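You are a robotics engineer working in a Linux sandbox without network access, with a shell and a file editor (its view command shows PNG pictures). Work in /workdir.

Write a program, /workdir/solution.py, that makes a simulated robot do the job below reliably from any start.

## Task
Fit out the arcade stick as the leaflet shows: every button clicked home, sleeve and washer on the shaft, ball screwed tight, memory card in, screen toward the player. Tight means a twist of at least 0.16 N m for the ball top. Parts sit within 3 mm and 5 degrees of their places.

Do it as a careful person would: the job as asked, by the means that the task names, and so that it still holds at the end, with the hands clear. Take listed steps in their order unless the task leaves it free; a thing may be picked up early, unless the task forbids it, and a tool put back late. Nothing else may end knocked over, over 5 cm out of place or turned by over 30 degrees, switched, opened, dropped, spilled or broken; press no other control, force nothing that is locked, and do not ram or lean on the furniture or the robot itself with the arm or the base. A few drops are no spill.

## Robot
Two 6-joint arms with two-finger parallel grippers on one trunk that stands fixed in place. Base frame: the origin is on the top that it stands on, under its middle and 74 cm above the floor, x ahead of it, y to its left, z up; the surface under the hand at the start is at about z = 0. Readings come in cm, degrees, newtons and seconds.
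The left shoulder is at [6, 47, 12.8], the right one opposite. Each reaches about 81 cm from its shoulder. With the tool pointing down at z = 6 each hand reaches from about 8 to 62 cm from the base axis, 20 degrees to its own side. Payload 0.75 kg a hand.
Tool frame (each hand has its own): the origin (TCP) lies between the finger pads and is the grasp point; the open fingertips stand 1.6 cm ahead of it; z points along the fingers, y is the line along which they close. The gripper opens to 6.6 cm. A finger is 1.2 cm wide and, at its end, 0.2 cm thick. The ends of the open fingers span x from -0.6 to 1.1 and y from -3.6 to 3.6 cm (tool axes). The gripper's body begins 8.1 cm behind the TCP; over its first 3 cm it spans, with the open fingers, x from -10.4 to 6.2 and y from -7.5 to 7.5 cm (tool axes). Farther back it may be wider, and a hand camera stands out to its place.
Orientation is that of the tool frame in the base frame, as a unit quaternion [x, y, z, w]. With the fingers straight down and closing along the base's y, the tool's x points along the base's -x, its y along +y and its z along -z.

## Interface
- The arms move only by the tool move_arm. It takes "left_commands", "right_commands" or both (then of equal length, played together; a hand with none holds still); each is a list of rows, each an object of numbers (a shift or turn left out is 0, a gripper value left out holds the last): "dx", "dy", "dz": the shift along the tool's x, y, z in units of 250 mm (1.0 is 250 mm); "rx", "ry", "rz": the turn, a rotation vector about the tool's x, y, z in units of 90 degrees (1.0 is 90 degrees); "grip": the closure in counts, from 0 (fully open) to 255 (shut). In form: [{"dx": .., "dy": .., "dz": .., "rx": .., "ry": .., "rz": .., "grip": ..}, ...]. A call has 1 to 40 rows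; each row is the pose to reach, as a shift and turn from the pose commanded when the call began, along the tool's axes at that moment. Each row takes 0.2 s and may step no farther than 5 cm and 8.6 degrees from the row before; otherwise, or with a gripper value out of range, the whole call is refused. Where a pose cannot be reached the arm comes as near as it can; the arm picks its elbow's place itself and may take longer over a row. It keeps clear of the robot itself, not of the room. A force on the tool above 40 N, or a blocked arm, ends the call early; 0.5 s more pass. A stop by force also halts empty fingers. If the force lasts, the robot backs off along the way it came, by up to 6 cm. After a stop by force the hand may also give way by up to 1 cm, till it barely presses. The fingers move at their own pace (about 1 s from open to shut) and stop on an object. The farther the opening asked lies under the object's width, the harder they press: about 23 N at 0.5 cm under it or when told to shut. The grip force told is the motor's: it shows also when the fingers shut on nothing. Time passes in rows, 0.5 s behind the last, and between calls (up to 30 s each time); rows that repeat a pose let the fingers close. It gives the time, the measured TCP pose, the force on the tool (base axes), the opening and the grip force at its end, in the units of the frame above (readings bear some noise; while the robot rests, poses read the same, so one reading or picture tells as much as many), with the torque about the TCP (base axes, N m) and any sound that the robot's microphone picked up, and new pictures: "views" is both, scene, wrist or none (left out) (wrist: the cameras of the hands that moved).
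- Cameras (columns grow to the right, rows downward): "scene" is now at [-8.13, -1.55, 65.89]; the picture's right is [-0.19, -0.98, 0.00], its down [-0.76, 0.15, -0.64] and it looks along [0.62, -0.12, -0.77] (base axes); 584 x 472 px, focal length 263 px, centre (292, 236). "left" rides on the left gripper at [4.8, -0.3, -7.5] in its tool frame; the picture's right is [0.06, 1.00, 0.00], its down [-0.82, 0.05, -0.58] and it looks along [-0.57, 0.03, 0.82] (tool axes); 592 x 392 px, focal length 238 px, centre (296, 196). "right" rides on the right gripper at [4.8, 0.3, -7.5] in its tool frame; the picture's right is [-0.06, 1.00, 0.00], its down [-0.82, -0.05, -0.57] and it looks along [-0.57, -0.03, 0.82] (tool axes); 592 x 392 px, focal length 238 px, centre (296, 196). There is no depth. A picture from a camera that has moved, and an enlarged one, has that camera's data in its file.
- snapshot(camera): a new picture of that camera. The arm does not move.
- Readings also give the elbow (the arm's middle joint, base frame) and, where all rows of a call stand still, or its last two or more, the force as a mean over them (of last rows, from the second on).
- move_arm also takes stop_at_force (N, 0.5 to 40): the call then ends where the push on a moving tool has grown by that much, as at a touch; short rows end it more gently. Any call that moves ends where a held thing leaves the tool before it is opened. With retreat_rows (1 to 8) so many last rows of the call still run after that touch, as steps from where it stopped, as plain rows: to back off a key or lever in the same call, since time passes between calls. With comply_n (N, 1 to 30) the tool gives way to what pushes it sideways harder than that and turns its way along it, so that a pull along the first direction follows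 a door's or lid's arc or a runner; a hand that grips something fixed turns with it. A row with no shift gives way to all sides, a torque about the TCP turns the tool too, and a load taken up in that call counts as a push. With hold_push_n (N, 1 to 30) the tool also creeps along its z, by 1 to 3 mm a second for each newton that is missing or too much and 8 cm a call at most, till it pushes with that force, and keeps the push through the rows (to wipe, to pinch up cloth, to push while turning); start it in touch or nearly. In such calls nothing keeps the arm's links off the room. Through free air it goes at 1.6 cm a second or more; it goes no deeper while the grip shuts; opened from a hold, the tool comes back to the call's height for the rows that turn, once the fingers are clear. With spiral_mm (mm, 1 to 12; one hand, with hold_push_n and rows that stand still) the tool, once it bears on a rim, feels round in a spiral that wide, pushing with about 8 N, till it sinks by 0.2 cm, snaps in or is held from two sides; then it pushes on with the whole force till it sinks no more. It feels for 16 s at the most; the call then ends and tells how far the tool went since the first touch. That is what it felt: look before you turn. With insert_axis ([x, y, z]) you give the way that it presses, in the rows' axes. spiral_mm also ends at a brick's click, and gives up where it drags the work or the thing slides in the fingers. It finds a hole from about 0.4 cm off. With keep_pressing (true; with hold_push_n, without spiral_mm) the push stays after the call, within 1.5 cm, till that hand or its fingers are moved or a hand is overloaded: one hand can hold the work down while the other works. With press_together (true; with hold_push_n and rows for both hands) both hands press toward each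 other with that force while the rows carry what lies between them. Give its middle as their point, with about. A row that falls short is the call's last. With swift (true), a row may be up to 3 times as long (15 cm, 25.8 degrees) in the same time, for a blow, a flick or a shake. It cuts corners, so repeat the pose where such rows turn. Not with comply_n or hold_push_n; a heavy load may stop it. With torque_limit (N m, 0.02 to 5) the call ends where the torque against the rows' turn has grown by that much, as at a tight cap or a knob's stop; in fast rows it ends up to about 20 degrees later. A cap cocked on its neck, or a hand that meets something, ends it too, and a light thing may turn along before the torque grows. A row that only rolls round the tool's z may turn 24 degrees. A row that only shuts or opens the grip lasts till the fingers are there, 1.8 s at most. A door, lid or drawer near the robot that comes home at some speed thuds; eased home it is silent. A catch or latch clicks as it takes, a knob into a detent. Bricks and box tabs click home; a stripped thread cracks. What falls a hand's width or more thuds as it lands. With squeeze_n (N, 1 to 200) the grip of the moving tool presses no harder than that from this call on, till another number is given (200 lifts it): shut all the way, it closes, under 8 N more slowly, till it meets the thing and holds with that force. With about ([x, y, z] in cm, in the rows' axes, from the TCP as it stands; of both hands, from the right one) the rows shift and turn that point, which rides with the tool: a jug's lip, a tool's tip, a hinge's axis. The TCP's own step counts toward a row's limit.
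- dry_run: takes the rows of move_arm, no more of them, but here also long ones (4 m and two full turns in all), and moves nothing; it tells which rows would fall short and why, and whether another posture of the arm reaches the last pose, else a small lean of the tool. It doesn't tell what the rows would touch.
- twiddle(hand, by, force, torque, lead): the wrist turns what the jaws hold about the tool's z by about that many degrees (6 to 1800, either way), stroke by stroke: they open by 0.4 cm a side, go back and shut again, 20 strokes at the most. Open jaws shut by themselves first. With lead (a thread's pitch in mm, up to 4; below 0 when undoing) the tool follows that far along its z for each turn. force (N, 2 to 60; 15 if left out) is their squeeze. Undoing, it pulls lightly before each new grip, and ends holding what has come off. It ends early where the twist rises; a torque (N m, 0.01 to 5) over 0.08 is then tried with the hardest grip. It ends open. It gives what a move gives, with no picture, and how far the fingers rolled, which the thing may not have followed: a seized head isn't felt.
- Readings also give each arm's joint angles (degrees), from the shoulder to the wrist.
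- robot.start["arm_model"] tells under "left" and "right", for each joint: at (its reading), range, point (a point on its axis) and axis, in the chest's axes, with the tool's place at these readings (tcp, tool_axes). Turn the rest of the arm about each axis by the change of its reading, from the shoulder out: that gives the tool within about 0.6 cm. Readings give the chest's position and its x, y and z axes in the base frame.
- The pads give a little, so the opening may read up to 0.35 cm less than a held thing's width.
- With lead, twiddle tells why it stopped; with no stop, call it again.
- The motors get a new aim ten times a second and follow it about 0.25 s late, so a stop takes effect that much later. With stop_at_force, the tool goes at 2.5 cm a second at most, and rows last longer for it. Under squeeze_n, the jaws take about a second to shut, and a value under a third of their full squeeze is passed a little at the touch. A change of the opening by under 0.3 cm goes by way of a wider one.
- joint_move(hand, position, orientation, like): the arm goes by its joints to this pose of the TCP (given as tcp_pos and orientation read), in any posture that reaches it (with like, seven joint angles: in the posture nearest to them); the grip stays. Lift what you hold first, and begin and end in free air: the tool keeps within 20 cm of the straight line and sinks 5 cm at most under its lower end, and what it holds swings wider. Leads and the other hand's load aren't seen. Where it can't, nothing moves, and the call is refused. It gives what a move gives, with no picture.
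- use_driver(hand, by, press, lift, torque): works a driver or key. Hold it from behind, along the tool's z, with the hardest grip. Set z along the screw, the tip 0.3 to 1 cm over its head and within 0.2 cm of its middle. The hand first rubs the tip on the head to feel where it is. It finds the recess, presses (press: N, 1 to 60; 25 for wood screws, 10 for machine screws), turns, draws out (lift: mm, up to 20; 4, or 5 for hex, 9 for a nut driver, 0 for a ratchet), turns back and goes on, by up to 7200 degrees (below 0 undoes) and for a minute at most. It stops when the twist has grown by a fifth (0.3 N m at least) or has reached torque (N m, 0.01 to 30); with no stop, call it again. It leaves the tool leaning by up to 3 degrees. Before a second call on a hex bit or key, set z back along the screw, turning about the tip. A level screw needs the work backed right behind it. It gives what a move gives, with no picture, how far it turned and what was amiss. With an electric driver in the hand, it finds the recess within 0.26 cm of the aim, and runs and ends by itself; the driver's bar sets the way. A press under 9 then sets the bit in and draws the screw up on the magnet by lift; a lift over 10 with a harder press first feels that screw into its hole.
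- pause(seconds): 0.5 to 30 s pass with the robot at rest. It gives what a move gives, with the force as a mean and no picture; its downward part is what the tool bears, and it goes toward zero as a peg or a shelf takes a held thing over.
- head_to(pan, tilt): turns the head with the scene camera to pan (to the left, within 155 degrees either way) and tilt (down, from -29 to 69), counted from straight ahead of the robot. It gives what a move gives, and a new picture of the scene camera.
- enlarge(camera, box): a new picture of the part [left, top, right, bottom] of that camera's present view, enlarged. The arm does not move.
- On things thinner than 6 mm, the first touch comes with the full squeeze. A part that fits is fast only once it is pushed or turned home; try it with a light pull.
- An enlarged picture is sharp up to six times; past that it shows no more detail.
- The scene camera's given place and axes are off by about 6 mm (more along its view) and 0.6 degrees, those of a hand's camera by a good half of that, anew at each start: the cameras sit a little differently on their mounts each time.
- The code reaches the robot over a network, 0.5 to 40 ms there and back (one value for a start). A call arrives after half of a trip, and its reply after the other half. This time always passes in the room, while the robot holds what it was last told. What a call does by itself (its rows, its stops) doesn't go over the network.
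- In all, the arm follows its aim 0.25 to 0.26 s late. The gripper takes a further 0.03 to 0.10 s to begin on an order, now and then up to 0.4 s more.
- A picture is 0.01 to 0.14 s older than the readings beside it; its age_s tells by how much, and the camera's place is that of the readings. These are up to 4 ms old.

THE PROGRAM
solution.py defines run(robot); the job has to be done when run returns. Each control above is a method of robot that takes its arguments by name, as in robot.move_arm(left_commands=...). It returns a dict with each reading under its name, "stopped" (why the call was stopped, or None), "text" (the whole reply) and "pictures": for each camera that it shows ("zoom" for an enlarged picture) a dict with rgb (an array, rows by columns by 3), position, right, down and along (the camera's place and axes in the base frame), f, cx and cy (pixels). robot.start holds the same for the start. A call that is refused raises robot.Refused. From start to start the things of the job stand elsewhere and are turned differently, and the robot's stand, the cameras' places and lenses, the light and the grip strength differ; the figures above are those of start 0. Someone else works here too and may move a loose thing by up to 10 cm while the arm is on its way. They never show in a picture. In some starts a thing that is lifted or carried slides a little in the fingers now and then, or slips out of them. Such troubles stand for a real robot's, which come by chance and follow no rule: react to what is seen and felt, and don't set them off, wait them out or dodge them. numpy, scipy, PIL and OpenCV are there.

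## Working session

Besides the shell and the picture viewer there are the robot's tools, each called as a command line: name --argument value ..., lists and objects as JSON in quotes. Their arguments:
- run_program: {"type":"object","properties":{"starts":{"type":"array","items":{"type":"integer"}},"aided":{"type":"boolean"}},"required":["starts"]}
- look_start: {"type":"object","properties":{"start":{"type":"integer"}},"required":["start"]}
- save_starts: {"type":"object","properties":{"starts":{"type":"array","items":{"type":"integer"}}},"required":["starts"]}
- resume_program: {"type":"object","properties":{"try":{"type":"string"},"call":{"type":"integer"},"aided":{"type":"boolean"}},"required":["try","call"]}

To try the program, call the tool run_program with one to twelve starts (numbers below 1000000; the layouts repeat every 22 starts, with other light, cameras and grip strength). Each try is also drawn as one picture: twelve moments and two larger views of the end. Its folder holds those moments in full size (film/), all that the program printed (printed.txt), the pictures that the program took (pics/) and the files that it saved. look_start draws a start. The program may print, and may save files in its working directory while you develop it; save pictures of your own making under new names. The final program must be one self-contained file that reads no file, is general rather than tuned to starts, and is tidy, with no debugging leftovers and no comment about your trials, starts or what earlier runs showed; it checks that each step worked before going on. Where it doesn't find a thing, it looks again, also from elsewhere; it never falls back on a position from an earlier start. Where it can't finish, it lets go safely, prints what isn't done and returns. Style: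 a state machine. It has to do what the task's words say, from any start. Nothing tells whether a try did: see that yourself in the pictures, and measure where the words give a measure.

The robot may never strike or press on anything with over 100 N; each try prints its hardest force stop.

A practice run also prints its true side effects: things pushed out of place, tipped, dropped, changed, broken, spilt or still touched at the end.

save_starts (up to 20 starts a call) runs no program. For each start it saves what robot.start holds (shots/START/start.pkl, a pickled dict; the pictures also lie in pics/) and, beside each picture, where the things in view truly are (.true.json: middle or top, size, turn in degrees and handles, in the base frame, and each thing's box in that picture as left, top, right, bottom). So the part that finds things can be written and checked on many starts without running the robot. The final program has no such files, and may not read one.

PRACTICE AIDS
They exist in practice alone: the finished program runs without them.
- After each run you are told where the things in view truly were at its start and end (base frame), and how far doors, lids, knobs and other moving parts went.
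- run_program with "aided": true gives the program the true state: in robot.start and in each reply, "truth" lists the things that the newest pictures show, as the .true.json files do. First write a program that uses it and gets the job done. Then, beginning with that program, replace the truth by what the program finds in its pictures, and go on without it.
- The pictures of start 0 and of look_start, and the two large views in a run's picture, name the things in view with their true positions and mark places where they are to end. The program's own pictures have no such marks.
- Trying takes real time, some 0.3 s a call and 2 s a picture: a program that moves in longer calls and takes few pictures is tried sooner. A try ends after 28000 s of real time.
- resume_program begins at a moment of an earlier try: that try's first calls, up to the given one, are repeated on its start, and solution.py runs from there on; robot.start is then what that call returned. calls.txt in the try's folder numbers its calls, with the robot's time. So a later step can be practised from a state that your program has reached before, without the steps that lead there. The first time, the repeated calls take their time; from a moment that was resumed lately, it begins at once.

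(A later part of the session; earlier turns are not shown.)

```bash
cd /workdir && wc -l src/*.py && cat src/00* src/10_geom.py src/20_panel.py 2>/dev/null
```

```text
  169 src/10_geom.py
  124 src/20_panel.py
  454 src/30_parts.py
  209 src/40_arm.py
  235 src/50_plan.py
  143 src/60_eyes.py
  507 src/70_job.py
 1841 total
"""Fits out the arcade stick in the leaflet's order: buttons, card, sleeve, washer, ball.

Lengths are in cm and angles in degrees; a pose is a 4 x 4 matrix. The scene camera finds the
things, the hand cameras guide each grasp and each insertion, and a state machine (Job) checks
every step before it goes on.
"""
import itertools
from collections import Counter
from dataclasses import dataclass, replace
from enum import Enum, auto

import cv2
import numpy as np
from scipy.spatial.transform import Rotation

# ---------------------------------------------------------------- geometry

UP = np.array([0.0, 0.0, 1.0])
norm = np.linalg.norm
inv = np.linalg.inv


def unit(v):
    return v / (norm(v, axis=-1, keepdims=True) + 1e-12)


def shift(x=0.0, y=0.0, z=0.0):
    pose = np.eye(4)
    pose[:3, 3] = x, y, z
    return pose


def turn(axis, angle):
    """The pose that turns about the x, y or z axis."""
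    i, j = {"x": (1, 2), "y": (2, 0), "z": (0, 1)}[axis]
    c, s = np.cos(np.radians(angle)), np.sin(np.radians(angle))
    pose = np.eye(4)
    pose[i, i], pose[i, j], pose[j, i], pose[j, j] = c, -s, s, c
    return pose


def spin(rotvec, pivot=(0.0, 0.0, 0.0)):
    """The pose that turns by a rotation vector about a point."""
    pose = np.eye(4)
    pose[:3, :3] = cv2.Rodrigues(np.radians(np.asarray(rotvec, float)))[0]
    pose[:3, 3] = pivot - pose[:3, :3] @ pivot
    return pose


def rotvec_of(pose):
    return Rotation.from_matrix(pose[:3, :3]).as_rotvec(degrees=True)


def apply(pose, points):
    return np.asarray(points, float) @ pose[:3, :3].T + pose[:3, 3]


def heading(v):
    return np.degrees(np.arctan2(v[1], v[0]))


def angle_between(a, b):
    return np.degrees(np.arctan2(norm(np.cross(a, b)), np.dot(a, b)))


def tilt_of(pose):
    return angle_between(pose[:3, 2], UP)


def swing(a, b):
    """The shortest rotation vector that takes direction a to direction b."""
    return unit(np.cross(a, b)) * angle_between(a, b)


def pointing_down(point, yaw, lean=0.0):
    """A tool pose whose camera looks toward yaw and whose fingers lean that way."""
    return shift(*point) @ turn("z", yaw) @ turn("y", 180 - lean)


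def ring(radius, z, count=48):
    a = np.arange(count) * 2 * np.pi / count
    return np.c_[radius * np.cos(a), radius * np.sin(a), np.full(count, float(z))]


def robust_fit(residuals, spread, scale, start=None, rounds=4):
    """Gauss-Newton with Cauchy weights; each parameter is expected within its spread of zero."""
    spread = np.asarray(spread, float)
    x = np.zeros(len(spread)) if start is None else start
    for _ in range(rounds):
        r = residuals(x)
        slope = np.array([(residuals(x + d) - r) / 1e-3 for d in np.eye(len(x)) * 1e-3])
        weighted = slope / (scale ** 2 + r ** 2)
        x = x - np.linalg.solve(weighted @ slope.T + np.diag(spread ** -2.0),
                                weighted @ r + x / spread ** 2)
    return x


@dataclass
class View:
    """A picture with the pose and lens of the camera that took it."""
    rgb: np.ndarray
    pose: np.ndarray
    focal: float
    centre: np.ndarray

    @staticmethod
    def of(picture):
        u, _, vt = np.linalg.svd(np.array([picture[k] for k in ("right", "down", "along")], float).T)
        pose = shift(*picture["position"])
        pose[:3, :3] = u @ vt
        return View(np.asarray(picture["rgb"], np.float32), pose, picture["f"],
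                    np.array([picture["cx"], picture["cy"]]) - 0.5)

    @property
    def eye(self):
        return self.pose[:3, 3]

    @property
    def size(self):
        return np.array(self.rgb.shape[1::-1])

    def depth(self, points):
        return (points - self.eye) @ self.pose[:3, 2]

    def project(self, points):
        d = (points - self.eye) @ self.pose[:3, :3]
        return self.centre + self.focal * d[..., :2] / np.maximum(d[..., 2:], 0.3)

    def rays(self, pixels):
        d = (np.asarray(pixels, float) - self.centre) / self.focal
        return unit(np.concatenate([d, np.ones_like(d[..., :1])], -1) @ self.pose[:3, :3].T)

    def at_height(self, pixels, z):
        d = self.rays(pixels)
        return self.eye + d * (z - self.eye[2]) / np.minimum(d[..., 2:], -1e-3)

    def shows(self, pixels, margin=0):
        return np.all((pixels >= margin) & (pixels <= self.size - 1 - margin), -1)


def sample(image, pixels):
    """The image's values at a two-dimensional array of pixel positions."""
    pixels = pixels.astype(np.float32)
    return cv2.remap(image, pixels[..., 0], pixels[..., 1], cv2.INTER_LINEAR,
                     borderMode=cv2.BORDER_REPLICATE)


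def across(view, points, tangents):
    """Where points on curves appear, and the curves' unit normals in the picture."""
    pixels = view.project(points)
    t = unit(view.project(points + 0.01 * tangents) - pixels)
    return pixels, np.c_[-t[:, 1], t[:, 0]]


def stitched(whole, tiles):
    """One large view, made of a picture and enlarged parts of it."""
    zoom = tiles[0].focal / whole.focal
    low = np.min([-tile.centre * tiles[0].focal / tile.focal for tile in tiles], 0)
    high = np.max([(tile.size - tile.centre) * tiles[0].focal / tile.focal for tile in tiles], 0)
    grid = np.stack(np.meshgrid(*map(np.arange, low, high - 1)), -1) / (zoom * whole.focal)
    rgb = sample(whole.rgb, whole.centre + grid * whole.focal)
    for tile in tiles:
        pixels = tile.centre + grid * tile.focal
        inside = tile.shows(pixels)
        sharp = sample(tile.rgb, pixels)[inside]
        rgb[inside] = sharp * np.median((rgb[inside][::7] + 1) / (sharp[::7] + 1), 0)
    return View(rgb, whole.pose, zoom * whole.focal, -low)


# ---------------------------------------------------------------- the case
# Its frame lies in the middle of the panel: x to the player's right, y away from the player.

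PANEL_HEIGHT = 5.3
PANEL_HALF = np.array([14.0, 8.8])
HOLES = {"blue": (1.5, -0.6), "white": (5.3, 0.7), "purple": (9.1, 0.7),
         "red": (0.8, -4.6), "yellow": (4.6, -3.3), "green": (8.4, -3.3),
         "orange": (6.8, 6.2), "pink": (10.6, 6.2)}
SMALL = ("orange", "pink")
SHAFT = (-8.8, -1.2)
SHAFT_TOP = 3.55
SLOT = (-2.2, 6.2)


def circle_marks(centre, radius, z, count):
    return np.c_[ring(radius, z, count) + [*centre, 0], np.cross(ring(1, 0, count), UP)]


def line_marks(a, b, count, z=0.0):
    return np.c_[np.linspace([*a, z], [*b, z], count), np.tile([*unit(np.subtract(b, a)), 0], (count, 1))]


class Marks:
    """What the panel shows while some seats are covered: points on white lines and on edges.

    Each point comes with its line's direction; an edge has its lighter side on the right."""

    def __init__(self, covered=()):
        lines = [circle_marks(SHAFT, 3.075, 0, 72), line_marks((-13.5, 4.2), (13.5, 4.2), 80)]
        edges = [line_marks((0.835, 3.5), (-3.705, -8), 24)]
        for name, centre in HOLES.items():
            if centre in covered:
                edges.append(circle_marks(centre, 1.375 if name in SMALL else 1.675, 0.225, 16))
            else:
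                lines.append(circle_marks(centre, 1.257 if name in SMALL else 1.561, -0.045, 28))
        for s in (-1, 1):
            edges += [line_marks((12.5 * s, 8.7 * s), (-12.5 * s, 8.7 * s), 60),
                      line_marks((13.895 * s, -7.3 * s), (13.895 * s, 7.3 * s), 36)]
            if SLOT not in covered:
                lines += [line_marks(*np.add(SLOT, [(-2.15, s * 0.896), (2.15, s * 0.896)]), 14, -0.04),
                          line_marks(*np.add(SLOT, [(s * 2.44, -0.6), (s * 2.44, 0.6)]), 6, -0.04)]
        for yaw in range(0, 360, 90):
            arrow = SHAFT + apply(turn("z", yaw), [(3.487, -0.413, 0), (3.487, 0.413, 0), (4.226, 0, 0)])[:, :2]
            edges += [line_marks((3 * a + b) / 4, (a + 3 * b) / 4, 4) for a, b in zip(arrow, np.roll(arrow, -1, 0))]
        self.points, self.tangents = np.hsplit(np.vstack(lines + edges), 2)
        self.on_edge = np.arange(len(self.points)) >= sum(map(len, lines))

    def match(self, view, case, reach):
        """Looks across each mark for its line or edge: which were found, where, and the normals."""
        points, tangents = apply(case, self.points), self.tangents @ case[:3, :3].T
        pixels, normals = across(view, points, tangents)
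        beside = view.project(points + 0.12 * np.cross(case[:3, 2], tangents))
        step = np.clip(np.abs(((beside - pixels) * normals).sum(1)) / 3.5, 0.5, 8)
        ticks = np.arange(-2 * reach - 4, 2 * reach + 5)
        colours = sample(view.rgb, pixels[:, None] + normals[:, None] * (step[:, None] * ticks)[..., None])
        rise = np.gradient(cv2.blur(colours.max(2), (3, 1)), axis=1).clip(0)
        profile = np.where(self.on_edge[:, None], 60 + 4 * rise, colours.min(2))
        middle, flank = profile[:, 4:-4], np.maximum(profile[:, :-8], profile[:, 8:])
        contrast = (middle - flank) / (flank + 25)
        peak = (middle >= profile[:, 3:-5]) & (middle >= profile[:, 5:-3]) & (contrast > 0.12)
        score = peak * np.minimum(contrast, 0.3) * (1 - 0.3 * np.abs(ticks[4:-4]) / reach)
        rows, best = np.arange(len(points)), score.argmax(1)
        window = profile[rows[:, None], best[:, None] + np.arange(9)]
        weight = np.maximum(window - (0.7 * flank + 0.3 * middle)[rows, best, None], 1e-6)
        offset = (best - 2 * reach + weight @ np.arange(-4, 5) / weight.sum(1)) * step
        found = (score[rows, best] > 0) & view.shows(pixels, 3) & (view.depth(points) > 2)
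        return found, (pixels + normals * offset[:, None])[found], normals[found]

    def track(self, view, case, reaches):
        """Refines the case's pose; also gives how many marks then match, if enough of them run crosswise."""
        for reach in reaches:
            found, targets, normals = self.match(view, case, reach)
            if found.sum() < 30:
                return case, 0
            points = apply(case, self.points[found])

            def motion(x):
                return shift(*x[:3]) @ spin(x[3:], points.mean(0))

            def residuals(x):
                return ((view.project(apply(motion(x), points)) - targets) * normals).sum(1)

            x = robust_fit(residuals, [0.5] * 3 + [1.5] * 3, reach / 6)
            case = motion(x) @ case
        matched = self.tangents[found][np.abs(residuals(x)) < 0.6]
        return case, min(len(matched), 5 * int((np.abs(matched[:, 1]) > 0.5).sum()))

    def search(self, view, near, span, turns):
        """The likeliest poses of the case within a span of a pose and in its plane, best first."""
        cell, pale = 0.2, view.rgb.min(2)
        width = max(5, int(0.45 * view.focal / norm(view.eye - near[:3, 3])) | 1)
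        ground = cv2.morphologyEx(pale, cv2.MORPH_OPEN, np.ones((width, width)))
        ridges = np.clip((pale - ground) / (ground + 25) - 0.2, 0, 0.25)
        ticks = np.arange(-17 - span, 17 + span, cell / 3)
        pixels = view.project(apply(near, np.stack(np.meshgrid(ticks, ticks, [0.0]), -1)[:, :, 0]))
        plan = cv2.resize(sample(ridges, pixels) * view.shows(pixels), None, fx=1 / 3, fy=1 / 3,
                          interpolation=cv2.INTER_AREA)
        guesses = []
        for yaw in turns:
            cells = ((apply(turn("z", yaw), self.points) + 17) / cell).astype(int)
            pattern = np.zeros((round(34 / cell),) * 2, np.float32)
            pattern[cells[:, 1], cells[:, 0]] = 1
            pattern = cv2.GaussianBlur(pattern, (0, 0), 1.2) - cv2.GaussianBlur(pattern, (0, 0), 4)
            _, score, _, corner = cv2.minMaxLoc(cv2.matchTemplate(plan, pattern, cv2.TM_CCORR))
            guesses.append((score, near @ shift(*(np.array(corner) * cell - span)) @ turn("z", yaw)))
        return [pose for _, pose in sorted(guesses, key=lambda guess: -guess[0])]

    def find_case(self, view, near, span, turns, slant):
        """The case's pose, slanted by no more than that from the given one, or None."""
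        view = replace(view, rgb=cv2.GaussianBlur(view.rgb, (0, 0), 0.6))
        fits = [self.track(view, guess, (12, 8, 5, 3, 2, 2)) for guess in self.search(view, near, span, turns)[:3]]
        fits.append(self.track(view, near, (7, 4, 2, 2)))
        fits = [(count, case) for case, count in fits
                if count >= 70 and angle_between(case[:3, 2], near[:3, 2]) < slant
                and abs(case[2, 3] - near[2, 3]) < 0.4 * slant]
        self.count = max([fit[0] for fit in fits], default=0)  #dev
        return max(fits, key=lambda fit: fit[0])[1] if fits else None


def levelled(case):
    """The case's pose with what was measured of its height and slant taken out."""
    return shift(*case[:2, 3], PANEL_HEIGHT) @ turn("z", heading(case[:, 0]))
```

```bash
cd /workdir && cat src/30_parts.py
```

```text
# ---------------------------------------------------------------- the parts
# A part's frame lies in the middle of its foot, with z up when it is fitted.


def lathe(*profile):
    return np.vstack([ring(radius, z) for radius, z in profile])


def block(half_x, half_y, low, high):
    return np.array(list(itertools.product((-half_x, half_x), (-half_y, half_y), (low, high))), float)


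def loft(*profile):
    """A solid through rectangles with rounded corners, each given by its half sides and its height."""
    corner = ring(0.1, 0, 8) @ turn("z", 22.5)[:3, :3]
    return np.vstack([corner + np.sign(corner) * [x - 0.092, y - 0.092, 0] + [0, 0, z] for x, y, z in profile])


@dataclass(frozen=True, eq=False)
class Part:
    name: str
    kind: str
    colour: str
    pieces: tuple  # corners of convex pieces
    rests: tuple  # the poses in which it can lie on a level surface, the upright one first
    seat: tuple  # where its foot belongs, in the case's frame

    @property
    def corners(self):
        return np.vstack(self.pieces)

    @property
    def height(self):
        return self.corners[:, 2].max()

    @property
    def radius(self):
        return self.corners[:, 0].max()

    def middle(self, pose):
        return apply(pose, [0, 0, BALL_MIDDLE if self.kind == "ball" else self.height / 2])


def make_part(name, kind, colour, pieces, rests, seat=()):
    lying = [shift(z=-apply(rest, np.vstack(pieces))[:, 2].min()) @ rest for rest in rests]
    return Part(name, kind, colour, tuple(pieces), (np.eye(4), *lying), seat)


def make_button(colour):
    r = 1.375 if colour in SMALL else 1.675
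    pieces = [lathe((r - 0.335, 0), (r - 0.19, 0.25), (r - 0.19, BUTTON_DEPTH)),
              lathe((r, BUTTON_DEPTH), (r, 2.42), (r - 0.1, 2.55)),
              lathe((r - 0.45, 2.55), (r - 0.45, 2.845), (r - 0.55, 2.95))]
    return make_part(f"{colour} button", "button", colour, pieces, [turn("y", a) for a in (85, 136, 180)],
                     (*HOLES[colour], -BUTTON_DEPTH))


BUTTON_DEPTH = 2.2
BALL_RADIUS, BALL_MIDDLE = 1.75, 1.55
BUTTONS = [make_button(colour) for colour in ("purple", "white", "blue", "green", "yellow", "red", "pink", "orange")]
CARD = make_part("memory card", "card", "white",
                 [loft((2.25, 0.7, 0), (2.35, 0.8, 0.32), (2.35, 0.8, 6.52), (2.28, 0.73, 6.6))],
                 [turn("x", 90), turn("y", 90)], (*SLOT, -3.6))
SLEEVE = make_part("sleeve", "sleeve", "black", [lathe((0.7, 0), (0.7, 2.6))], [turn("y", 90)], (*SHAFT, 0))
WASHER = make_part("washer", "washer", "red", [lathe((1.9, 0), (1.9, 0.2))], [], (*SHAFT, 0))
BALL = make_part("ball top", "ball", "red",
                 [lathe(*[(BALL_RADIUS * np.sin(a), BALL_MIDDLE + BALL_RADIUS * np.cos(a))
                          for a in np.linspace(0, np.arccos(-BALL_MIDDLE / BALL_RADIUS), 22)])], [], (*SHAFT, 2.7))
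STEPS = [*BUTTONS, CARD, SLEEVE, WASHER, BALL]
HOLDER = make_part("peg holder", "holder", "black", [block(2.6, 8.2, 0, 0.8)], [])
PEGS, PEG_SHOULDER, PEG_TOP = (-5.6, 0, 5.6), 1.8, 2.4
LEAFLET_CORNERS = np.array([[0, -21, 0], [0, 21, 0], [13.5, 21, 26.5], [13.5, -21, 26.5]])
CASE_CORNERS = block(*PANEL_HALF, -PANEL_HEIGHT, 0)

# ---------------------------------------------------------------- seeing the parts

MAT_COLOUR = np.array([95, 126, 112], np.float32)
HUES = {"red": (3, 11, 0.33), "orange": (24, 10, 0.5), "yellow": (48, 14, 0.5), "green": (130, 13, 0.42),
        "blue": (220, 20, 0.45), "purple": (270, 22, 0.33), "pink": (337, 14, 0.2),
        "mat": (155, 25, 0.15), "screen": (88, 20, 0.24)}


def mat_balance(rgb):
    """The colour gains that give the mat its usual colour."""
    r, g, b = rgb[::3, ::3].reshape(-1, 3).T
    mat = (g > 1.12 * r) & (g < 1.7 * r) & (g > 0.95 * b) & (b > 0.85 * r) & (g > 55)
    return MAT_COLOUR / np.percentile(np.c_[r, g, b][mat], 60, axis=0).astype(np.float32)


def coloured(view, colour):
    """Which pixels of a colour-balanced view have that colour."""
    hue, saturation, value = cv2.split(cv2.cvtColor(cv2.GaussianBlur(view.rgb, (0, 0), 0.9), cv2.COLOR_RGB2HSV))
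    if colour == "black":
        return (value < 48) | (value < 85) & (saturation < 0.13)
    if colour == "white":
        tinted = (hue < 122) | (hue > 330) | (hue > 180) & (value > 160)
        return (value > 60) & (saturation < np.where(tinted, 0.2, np.where(value > 170, 0.1, 0.03)))
    middle, width, least = HUES[colour]
    return (np.abs((hue - middle + 180) % 360 - 180) < width) & (saturation * np.minimum(value / 70, 1) > least)


def grown(mask, margin):
    return cv2.dilate(mask.astype(np.uint8), np.ones((2 * margin + 1,) * 2)) > 0


def without_specks(mask, margin):
    return grown(~grown(~mask, margin), margin)


def hull_of(mask):
    hull = np.zeros(mask.shape, np.uint8)
    if mask.any():
        cv2.fillConvexPoly(hull, cv2.convexHull(cv2.findNonZero(mask.astype(np.uint8))), 1)
    return hull > 0


def silhouette(view, pieces, grow=0):
    """Which pixels these convex pieces cover."""
    mask = np.zeros(view.rgb.shape[:2], np.uint8)
    for piece in pieces:
        depth = view.depth(piece)
        front, back = piece[depth > 1], piece[depth <= 1]
        if len(front) and len(back):
            share = (depth[depth > 1, None] - 1) / (depth[depth > 1, None] - depth[depth <= 1])
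            front = np.vstack([front, *(front[:, None] + share[..., None] * (back - front[:, None]))])
        if len(front):
            hull = cv2.convexHull(view.project(front).astype(np.float32))
            cv2.fillConvexPoly(mask, np.round(hull * 4).astype(np.int32), 1, shift=2)
    return grown(mask, grow)


def pieces_at(part, pose):
    return [apply(pose, piece) for piece in part.pieces]


def outline(view, part, pose):
    """Points on the part that lie on its outline in the picture, and the outward normals there."""
    pieces = pieces_at(part, pose)
    hulls = [piece[cv2.convexHull(view.project(piece).astype(np.float32), returnPoints=False)[:, 0]] for piece in pieces]
    flats = [view.project(hull) for hull in hulls]
    sides = [np.roll(flat, -1, 0) - flat for flat in flats]
    outward = [unit(side[:, ::-1] * [1, -1]) for side in sides]
    points, normals = [], []
    for k, hull in enumerate(hulls):
        way = np.r_[0, np.cumsum(norm(sides[k], axis=1))]
        at = np.interp((np.arange(64) + 0.5) * way[-1] / 64, way, np.arange(len(way)))
        i = np.minimum(at.astype(int), len(hull) - 1)
        on = hull[i] + (at - i)[:, None] * (np.roll(hull, -1, 0) - hull)[i]
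        free = np.ones(len(on), bool)
        for other in set(range(len(hulls))) - {k}:
            free &= ((view.project(on)[:, None] - flats[other]) * outward[other]).sum(2).max(1) > 0
        points.append(on[free])
        normals.append(outward[k][i][free])
    return np.vstack(points), np.vstack(normals)


def match_outline(view, belief, pixels, normals, reach):
    """Looks across an outline for where the part's colour ends: where that was found, and the places."""
    ticks = np.arange(-reach - 3, reach + 3.1, 0.5)
    profile = sample(belief, pixels[:, None] + normals[:, None] * ticks[:, None])
    mean = cv2.blur(profile, (5, 1))
    drop = mean[:, 2:-10] - mean[:, 10:-2]
    best = (drop + 0.1 * (profile[:, 5:-7] - profile[:, 7:-5]) - 0.2 * np.abs(ticks[6:-6]) / reach).argmax(1)
    found = (drop[np.arange(len(best)), best] > 0.7) & view.shows(pixels, 3)
    edge = pixels + normals * ticks[best + 6, None]
    colours = sample(view.rgb, edge[:, None] + normals[:, None] * np.linspace(-2.5, 2.5, 11)[:, None])
    change = colours[:, 0] - colours[:, -1]
    share = ((colours - colours[:, -1:]) * change[:, None]).sum(2) / ((change ** 2).sum(1)[:, None] + 1)
    edge += normals * np.clip(5.5 * (share.clip(0, 1).mean(1) - 0.5), -1.5, 1.5)[:, None]
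    return found, edge


def fit_outline(view, belief, part, pose, spread, reaches):
    """Moves a pose, within a spread of shifts and turns, onto the outline; also gives the share that fits."""
    start, pivot, x = pose, part.middle(pose), np.zeros(6)

    def motion(y):
        return shift(*y[:3]) @ spin(y[3:], pivot)

    for reach in reaches:
        points, normals = outline(view, part, pose)
        found, targets = match_outline(view, belief, view.project(points), normals, reach)
        if found.sum() < 8:
            return pose, 0.0
        points = apply(inv(motion(x)), points[found])

        def residuals(y):
            return ((view.project(apply(motion(y), points)) - targets[found]) * normals[found]).sum(1)

        x = robust_fit(residuals, spread, reach / 3, x, 2)
        pose = motion(x) @ start
    return pose, float((1 / (1 + (residuals(x) / 0.7) ** 2)).sum() / len(found))


def edge_strength(slopes, pixels, normals):
    """How sharply the colour changes across an outline, for each row of pixel positions."""
    return norm(sample(slopes[0], pixels) * normals[:, :1] + sample(slopes[1], pixels) * normals[:, 1:], axis=2)


def refine(view, part, pose, spread):
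    """Searches within a spread of shifts and turns for the pose whose outline lies on the picture's edges."""
    pivot, spread = part.middle(pose), np.asarray(spread, float)
    grain = max(1.0, 0.02 * view.focal / norm(pivot - view.eye))
    soft, sharp = (cv2.GaussianBlur(view.rgb, (0, 0), blur * grain) for blur in (1.5, 0.7))
    coarse, fine, plain = (np.gradient(image, axis=(1, 0))
                           for image in (1.5 * grain * np.log(soft + 25), 0.7 * grain * np.log(sharp + 25), sharp))

    def motion(x):
        return shift(*x[:3]) @ spin(x[3:], pivot)

    x, draws = np.zeros(6), np.random.default_rng(0).normal(size=(2000, 6)) * np.linspace(0, 1.5, 2000)[:, None] ** 0.5
    for width in (1, 0.4, 0.15):
        points, normals = outline(view, part, motion(x) @ pose)
        steps = width * spread * draws
        moved = points + steps[:, None, :3] + np.cross(np.radians(steps[:, None, 3:]), points - pivot)
        score = np.tanh(edge_strength(coarse, view.project(moved), normals) / 0.12).mean(1)
        x = x + steps[np.argmax(score - 0.008 * (((x + steps) / spread) ** 2).sum(1))]
    for reach in (4, 2.5, 1.5):
        points, normals = outline(view, part, motion(x) @ pose)
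        ticks = np.linspace(-1, 1, 41)[:, None]
        pixels = view.project(points) + normals * (reach * grain * ticks)[..., None]
        strength = edge_strength(fine, pixels, normals)
        close = np.abs(ticks - ticks[strength.argmax(0), 0]) * reach < 0.9
        best = (edge_strength(plain, pixels, normals) * close).argmax(0)
        targets = pixels[best, np.arange(len(best))]
        found = (strength.max(0) > 0.025) & (np.abs(ticks[best, 0]) < 1) & view.shows(targets, 2)
        points = apply(inv(motion(x)), points)

        def residuals(y):
            return ((view.project(apply(motion(y), points)) - targets) * normals).sum(1)[found]

        x = robust_fit(residuals, spread, reach * grain / 3, x, 2)
    return motion(x) @ pose, float((np.abs(residuals(x)) < 0.8 * grain).sum() / len(found))


def play_of(part, pose):
    """By how many degrees a part may slant otherwise than in the pose in which it was recognised."""
    return 5 if part is WASHER and pose[2, 3] < 1.2 or part.kind == "button" and abs(pose[2, 2]) < 0.95 else 0.01


def refine_lying(view, part, pose, spread):
    """The same for a part that lies on something level, within that many cm."""
    slant = play_of(part, pose)
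    return refine(view, part, pose, [spread, spread, 0.25, slant, slant, 0.01 if part is BALL else 2 + 5 * spread])


def overlap(view, belief, part, pose):
    """How well the part's silhouette covers the pixels of its colour and no others (0 to 1)."""
    cover = silhouette(view, pieces_at(part, pose))
    if part is WASHER:
        cover &= ~silhouette(view, [apply(pose, ring(0.75, 0.2))])
    hit, hidden = (cover & (belief == 1)).sum(), (cover & (belief == 0.5)).sum()
    return hit / ((belief == 1).sum() + (cover & (belief == 0)).sum() + 0.15 * hidden + 1)


def cropped(view, low, high):
    """A part of a view, and the slices that cut it out."""
    low, high = np.maximum(low, 0).astype(int), np.minimum(high, view.size).astype(int)
    window = np.s_[low[1]:high[1], low[0]:high[0]]
    return View(view.rgb[window], view.pose, view.focal, view.centre - low), window


def blobs(view, mask, hidden, gap):
    """Each patch of a mask, and each group of patches with small gaps, as a small view with its belief.

    The belief is 1 in the patch, 0 outside it and a half where that cannot be told."""
    known = set()
    for margin in (0, gap):
        _, labels, stats, _ = cv2.connectedComponentsWithStats(grown(mask, margin).astype(np.uint8))
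        for label, (x, y, width, height, _) in enumerate(stats):
            pad = 12 + max(width, height) // 2
            small, window = cropped(view, [x - pad, y - pad], [x + width + pad, y + height + pad])
            patch = (labels[window] == label) & mask[window]
            if patch.sum() > 40 and (x + margin, patch.sum()) not in known:
                known.add((x + margin, patch.sum()))
                patch = ~without_specks(~patch, gap)
                yield small, np.where(patch, 1, 0.5 * (hidden | mask)[window]).astype(np.float32)


@dataclass
class Sighting:
    score: float
    part: Part
    pose: np.ndarray


def explain(view, belief, part, floor, leeway):
    """The pose, lying on a level at that height, in which the part best explains a patch."""
    centroid = np.argwhere(belief == 1).mean(0)[::-1]
    area, guesses, rests = (belief == 1).sum(), [], list(part.rests)
    if part.kind == "button" and floor == PANEL_HEIGHT:  # it may lie aslant in the mouth of a hole
        rests += [shift(z=1) @ turn("y", tilt) @ shift(z=-part.height / 2) for tilt in (30, 48, 66, 110, 132)]
    for rest in rests:
        middle = part.middle(rest)
        spot = view.at_height(centroid, floor + middle[2])
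        span = 180 if part.kind in ("card", "holder") else 1 if abs(rest[2, 2]) > 0.9 else 360
        poses = [shift(*spot) @ turn("z", yaw) @ shift(*-middle) @ rest for yaw in range(0, span, 15)]
        if not 0.15 < area / (silhouette(view, pieces_at(part, poses[0])).sum() + 1) < 3:
            continue
        poses.sort(key=lambda pose: -overlap(view, belief, part, pose))
        guesses += [(pose, 0.0 if rest is part.rests[0] else 0.04) for pose in poses[:5 if part is CARD else 3]]
    best, wide = Sighting(0.0, part, None), max(4, 0.25 * area ** 0.5)
    for guess, doubt in guesses:
        spread = [2, 2, leeway, *[play_of(part, guess)] * 2, 30]
        pose, share = fit_outline(view, belief, part, guess, spread, (wide, wide / 2, 3, 2))
        doubt += 0.01 * ((part.middle(pose) - part.middle(guess))[2] / leeway) ** 2
        doubt += 0.01 * ((tilt_of(pose) - tilt_of(guess)) / 5) ** 2
        score = overlap(view, belief, part, pose) + 0.5 * share - doubt
        if score > best.score:
            best = Sighting(score, part, pose)
    return best


def twin(part, pose):
    """The other pose in which a card or the sleeve has the same outline."""
    return pose @ spin([180, 0, 0] if part is SLEEVE else [0, 0, 180], part.middle(np.eye(4)))


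def turned_like(part, pose, before):
    """Of the poses in which a part has the same outline, the one nearest to an earlier pose."""
    if part is BALL:
        return shift(*(part.middle(pose) - part.middle(before))) @ before
    if part is CARD or part is SLEEVE and pose[2, 2] < 0.5:
        return max(pose, twin(part, pose), key=lambda option: (option * before)[:3, 0 if part is CARD else 2].sum())
    return pose


def with_screen(view, pose):
    """The card's pose, turned so that its screen is where the view shows it; None if it shows none."""
    face = np.stack(np.meshgrid(np.linspace(-2.15, 2.15, 44), [-0.8], np.linspace(3.6, 6.3, 28)), -1)[0]
    facing, shades = pose if apply(inv(pose), view.eye)[1] < 0 else twin(CARD, pose), []
    for option in (facing, facing @ spin([0, 180, 0], CARD.middle(np.eye(4)))):
        dark, light = np.percentile(sample(view.rgb[..., 0], view.project(apply(option, face))), [12, 80])
        shades.append((dark / light, option))
    note("screen", [round(float(shade), 2) for shade, _ in shades])  #dev
    shade, option = min(shades, key=lambda entry: entry[0])
    return option if shade < 0.6 else None


def hole_direction(view, middle):
    """The way in which the hole of the ball with that middle points; None if the view does not show it."""
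    red = cv2.GaussianBlur(view.rgb[..., 0] - view.rgb[..., 1], (0, 0), 0.8)
    scale = view.focal / norm(middle - view.eye)
    around = cv2.morphologyEx(red, cv2.MORPH_CLOSE, cv2.getStructuringElement(cv2.MORPH_ELLIPSE, (int(scale) | 1,) * 2))
    _, labels, stats, centres = cv2.connectedComponentsWithStats(((red < 0.7 * around) | (around < 30)).astype(np.uint8))
    for label in np.argsort(-stats[:, 4]):
        ray = view.rays(centres[label])
        offset = view.eye + ray * (ray @ (middle - view.eye)) - middle
        dark = view.rgb[labels == label, 0].mean() < 0.9 * around[labels == label].mean()
        if dark and 0.015 < stats[label, 4] / scale ** 2 < 0.6 and norm(offset) < 1.65:
            return unit(offset - ray * np.sqrt(max(0.1, BALL_MIDDLE ** 2 - offset @ offset)))
    return None


def ball_with_hole(pose, direction):
    return spin(swing(-pose[:3, 2], direction), BALL.middle(pose)) @ pose


def find_leaflet(view):
    """The pose of the leaflet's lower edge, from where white paper borders on the mat."""
    paper = cv2.GaussianBlur(coloured(view, "white").astype(np.float32) - coloured(view, "mat"), (0, 0), 1.2)
    a, b, c, d = LEAFLET_CORNERS
    edge = np.vstack([np.linspace(a, b, 30), np.linspace(a, d, 40)[1:10], np.linspace(b, c, 40)[1:10]])
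    inward = 0.5 * np.repeat([unit(d - a), [0, 1, 0], [0, -1, 0]], [30, 9, 9], 0)
    spots = np.array(list(itertools.product(np.arange(38, 66, 0.4), np.arange(-34, 12, 0.8), [0])))
    guesses = []
    for yaw in range(-20, 21, 2):
        inner, outer = (spots[:, None] + apply(turn("z", yaw), edge + s * inward) for s in (1, -1))
        score = (sample(paper, view.project(inner)) - sample(paper, view.project(outer))).mean(1)
        guesses.append((score.max(), shift(*spots[score.argmax()]) @ turn("z", yaw)))
    return max(guesses, key=lambda guess: guess[0])[1]


def inside(pose, half, point):
    return bool(np.all(np.abs(apply(inv(pose), point)[:2]) < half))


class Bench:
    """What is known of where things are."""

    def __init__(self):
        self.case = self.leaflet = self.holder = None
        self.loose = {}
        self.fitted = []
        self.marks = Marks()

    def cover(self, *parts):
        """Notes that these parts, besides the fitted ones, hide their seats."""
        self.marks = Marks([part.seat[:2] for part in (*self.fitted, *parts)])

    @property
    def unfitted(self):
        return [part for part in STEPS if part not in self.fitted]

    def seat(self, part):
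        return self.case @ shift(*part.seat)

    def floors(self, part, point):
        """The heights of what a part may lie on at that point."""
        if inside(self.case, PANEL_HALF, point):
            return [PANEL_HEIGHT]
        if part is not HOLDER and self.holder is not None and inside(self.holder, HOLDER.corners.max(0)[:2], point):
            return [HOLDER.height] + [PEG_SHOULDER] * (part is WASHER)
        behind = apply(inv(self.leaflet), point)
        on_bench = -12 < point[0] < 70 and -59 < point[1] < (24.5 if point[0] > 18 else 36)
        on_bench &= norm([point[0] - 6, abs(point[1]) - 47]) > 11 and norm(point[:2]) > 6
        on_bench &= behind[0] < 0 or abs(behind[1]) > 21
        return [0.0] + [PEG_SHOULDER] * (part is WASHER and self.holder is None) if on_bench else []

    def masks(self, view, colour, screened):
        """Which pixels may belong to a loose part of that colour, of which it cannot be told, and a small margin."""
        grow = int(0.25 * view.focal / norm(view.eye - self.case[:3, 3])) + 1
        case = silhouette(view, [apply(self.case, CASE_CORNERS)], grow)
        others = np.any([without_specks(coloured(view, hue), 2) for hue in HOLES if hue != colour], 0)
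        mask = coloured(view, colour)
        fitted = [piece for part in self.fitted if part.colour == colour
                  for piece in pieces_at(part, self.seat(part))[part.kind == "button":]]
        alike = silhouette(view, fitted, grow) | screened
        if colour in ("white", "black"):
            mat = coloured(view, "mat")
            panel = silhouette(view, [apply(self.case, block(*PANEL_HALF - 0.4, 0, 0))])
            leaflet = silhouette(view, [apply(self.leaflet, LEAFLET_CORNERS)], 2 * grow)
            alike |= (case | leaflet | ~hull_of(without_specks(mat, 2 * grow))) & ~panel
            if colour == "white":
                mask |= grown(without_specks(coloured(view, "screen"), 1), 2 * grow) & ~mat & ~others
                alike |= panel & (view.rgb[..., 1] < 110)
            else:
                dark = [apply(self.case, ring(1.6, 0) + [*centre, 0]) for centre in HOLES.values()]
                dark.append(apply(self.case, block(14, 2.5, 0, 0) + [0, 6.5, 0]))
                dark += [] if self.holder is None else [apply(self.holder, HOLDER.corners)]
                alike |= silhouette(view, dark, grow)
        return without_specks(mask & ~alike, grow // 2), alike | case | grown(others, 2), grow

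    def recognise(self, view, parts, leeway, screened=False, near=None):
        """The poses of those of these parts that a colour-balanced view shows (within 12 cm of a point)."""
        sightings = []
        for colour in {part.colour for part in parts}:
            for small, belief in blobs(view, *self.masks(view, colour, screened)):
                centroid = np.argwhere(belief == 1).mean(0)[::-1]
                for part, floor in itertools.product(parts, (0.0, HOLDER.height, PEG_SHOULDER, PANEL_HEIGHT)):
                    spot = small.at_height(centroid, floor + part.height / 2)
                    wanted = part.colour == colour and (near is None or norm(spot - near) < 12)
                    if wanted and floor in self.floors(part, spot):
                        sightings.append(explain(small, belief, part, floor, leeway))
        found = {}
        for seen in sorted((seen for seen in sightings if seen.score > 0.8), key=lambda seen: -seen.score):
            ray = unit(seen.part.middle(seen.pose) - view.eye)
            if seen.part not in found and all(norm(np.cross(ray, part.middle(pose) - view.eye)) > 2
                                              for part, pose in found.items() if part.colour == seen.part.colour):
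                found[seen.part] = seen.pose
        self.sightings = sightings  #dev
        return found
```

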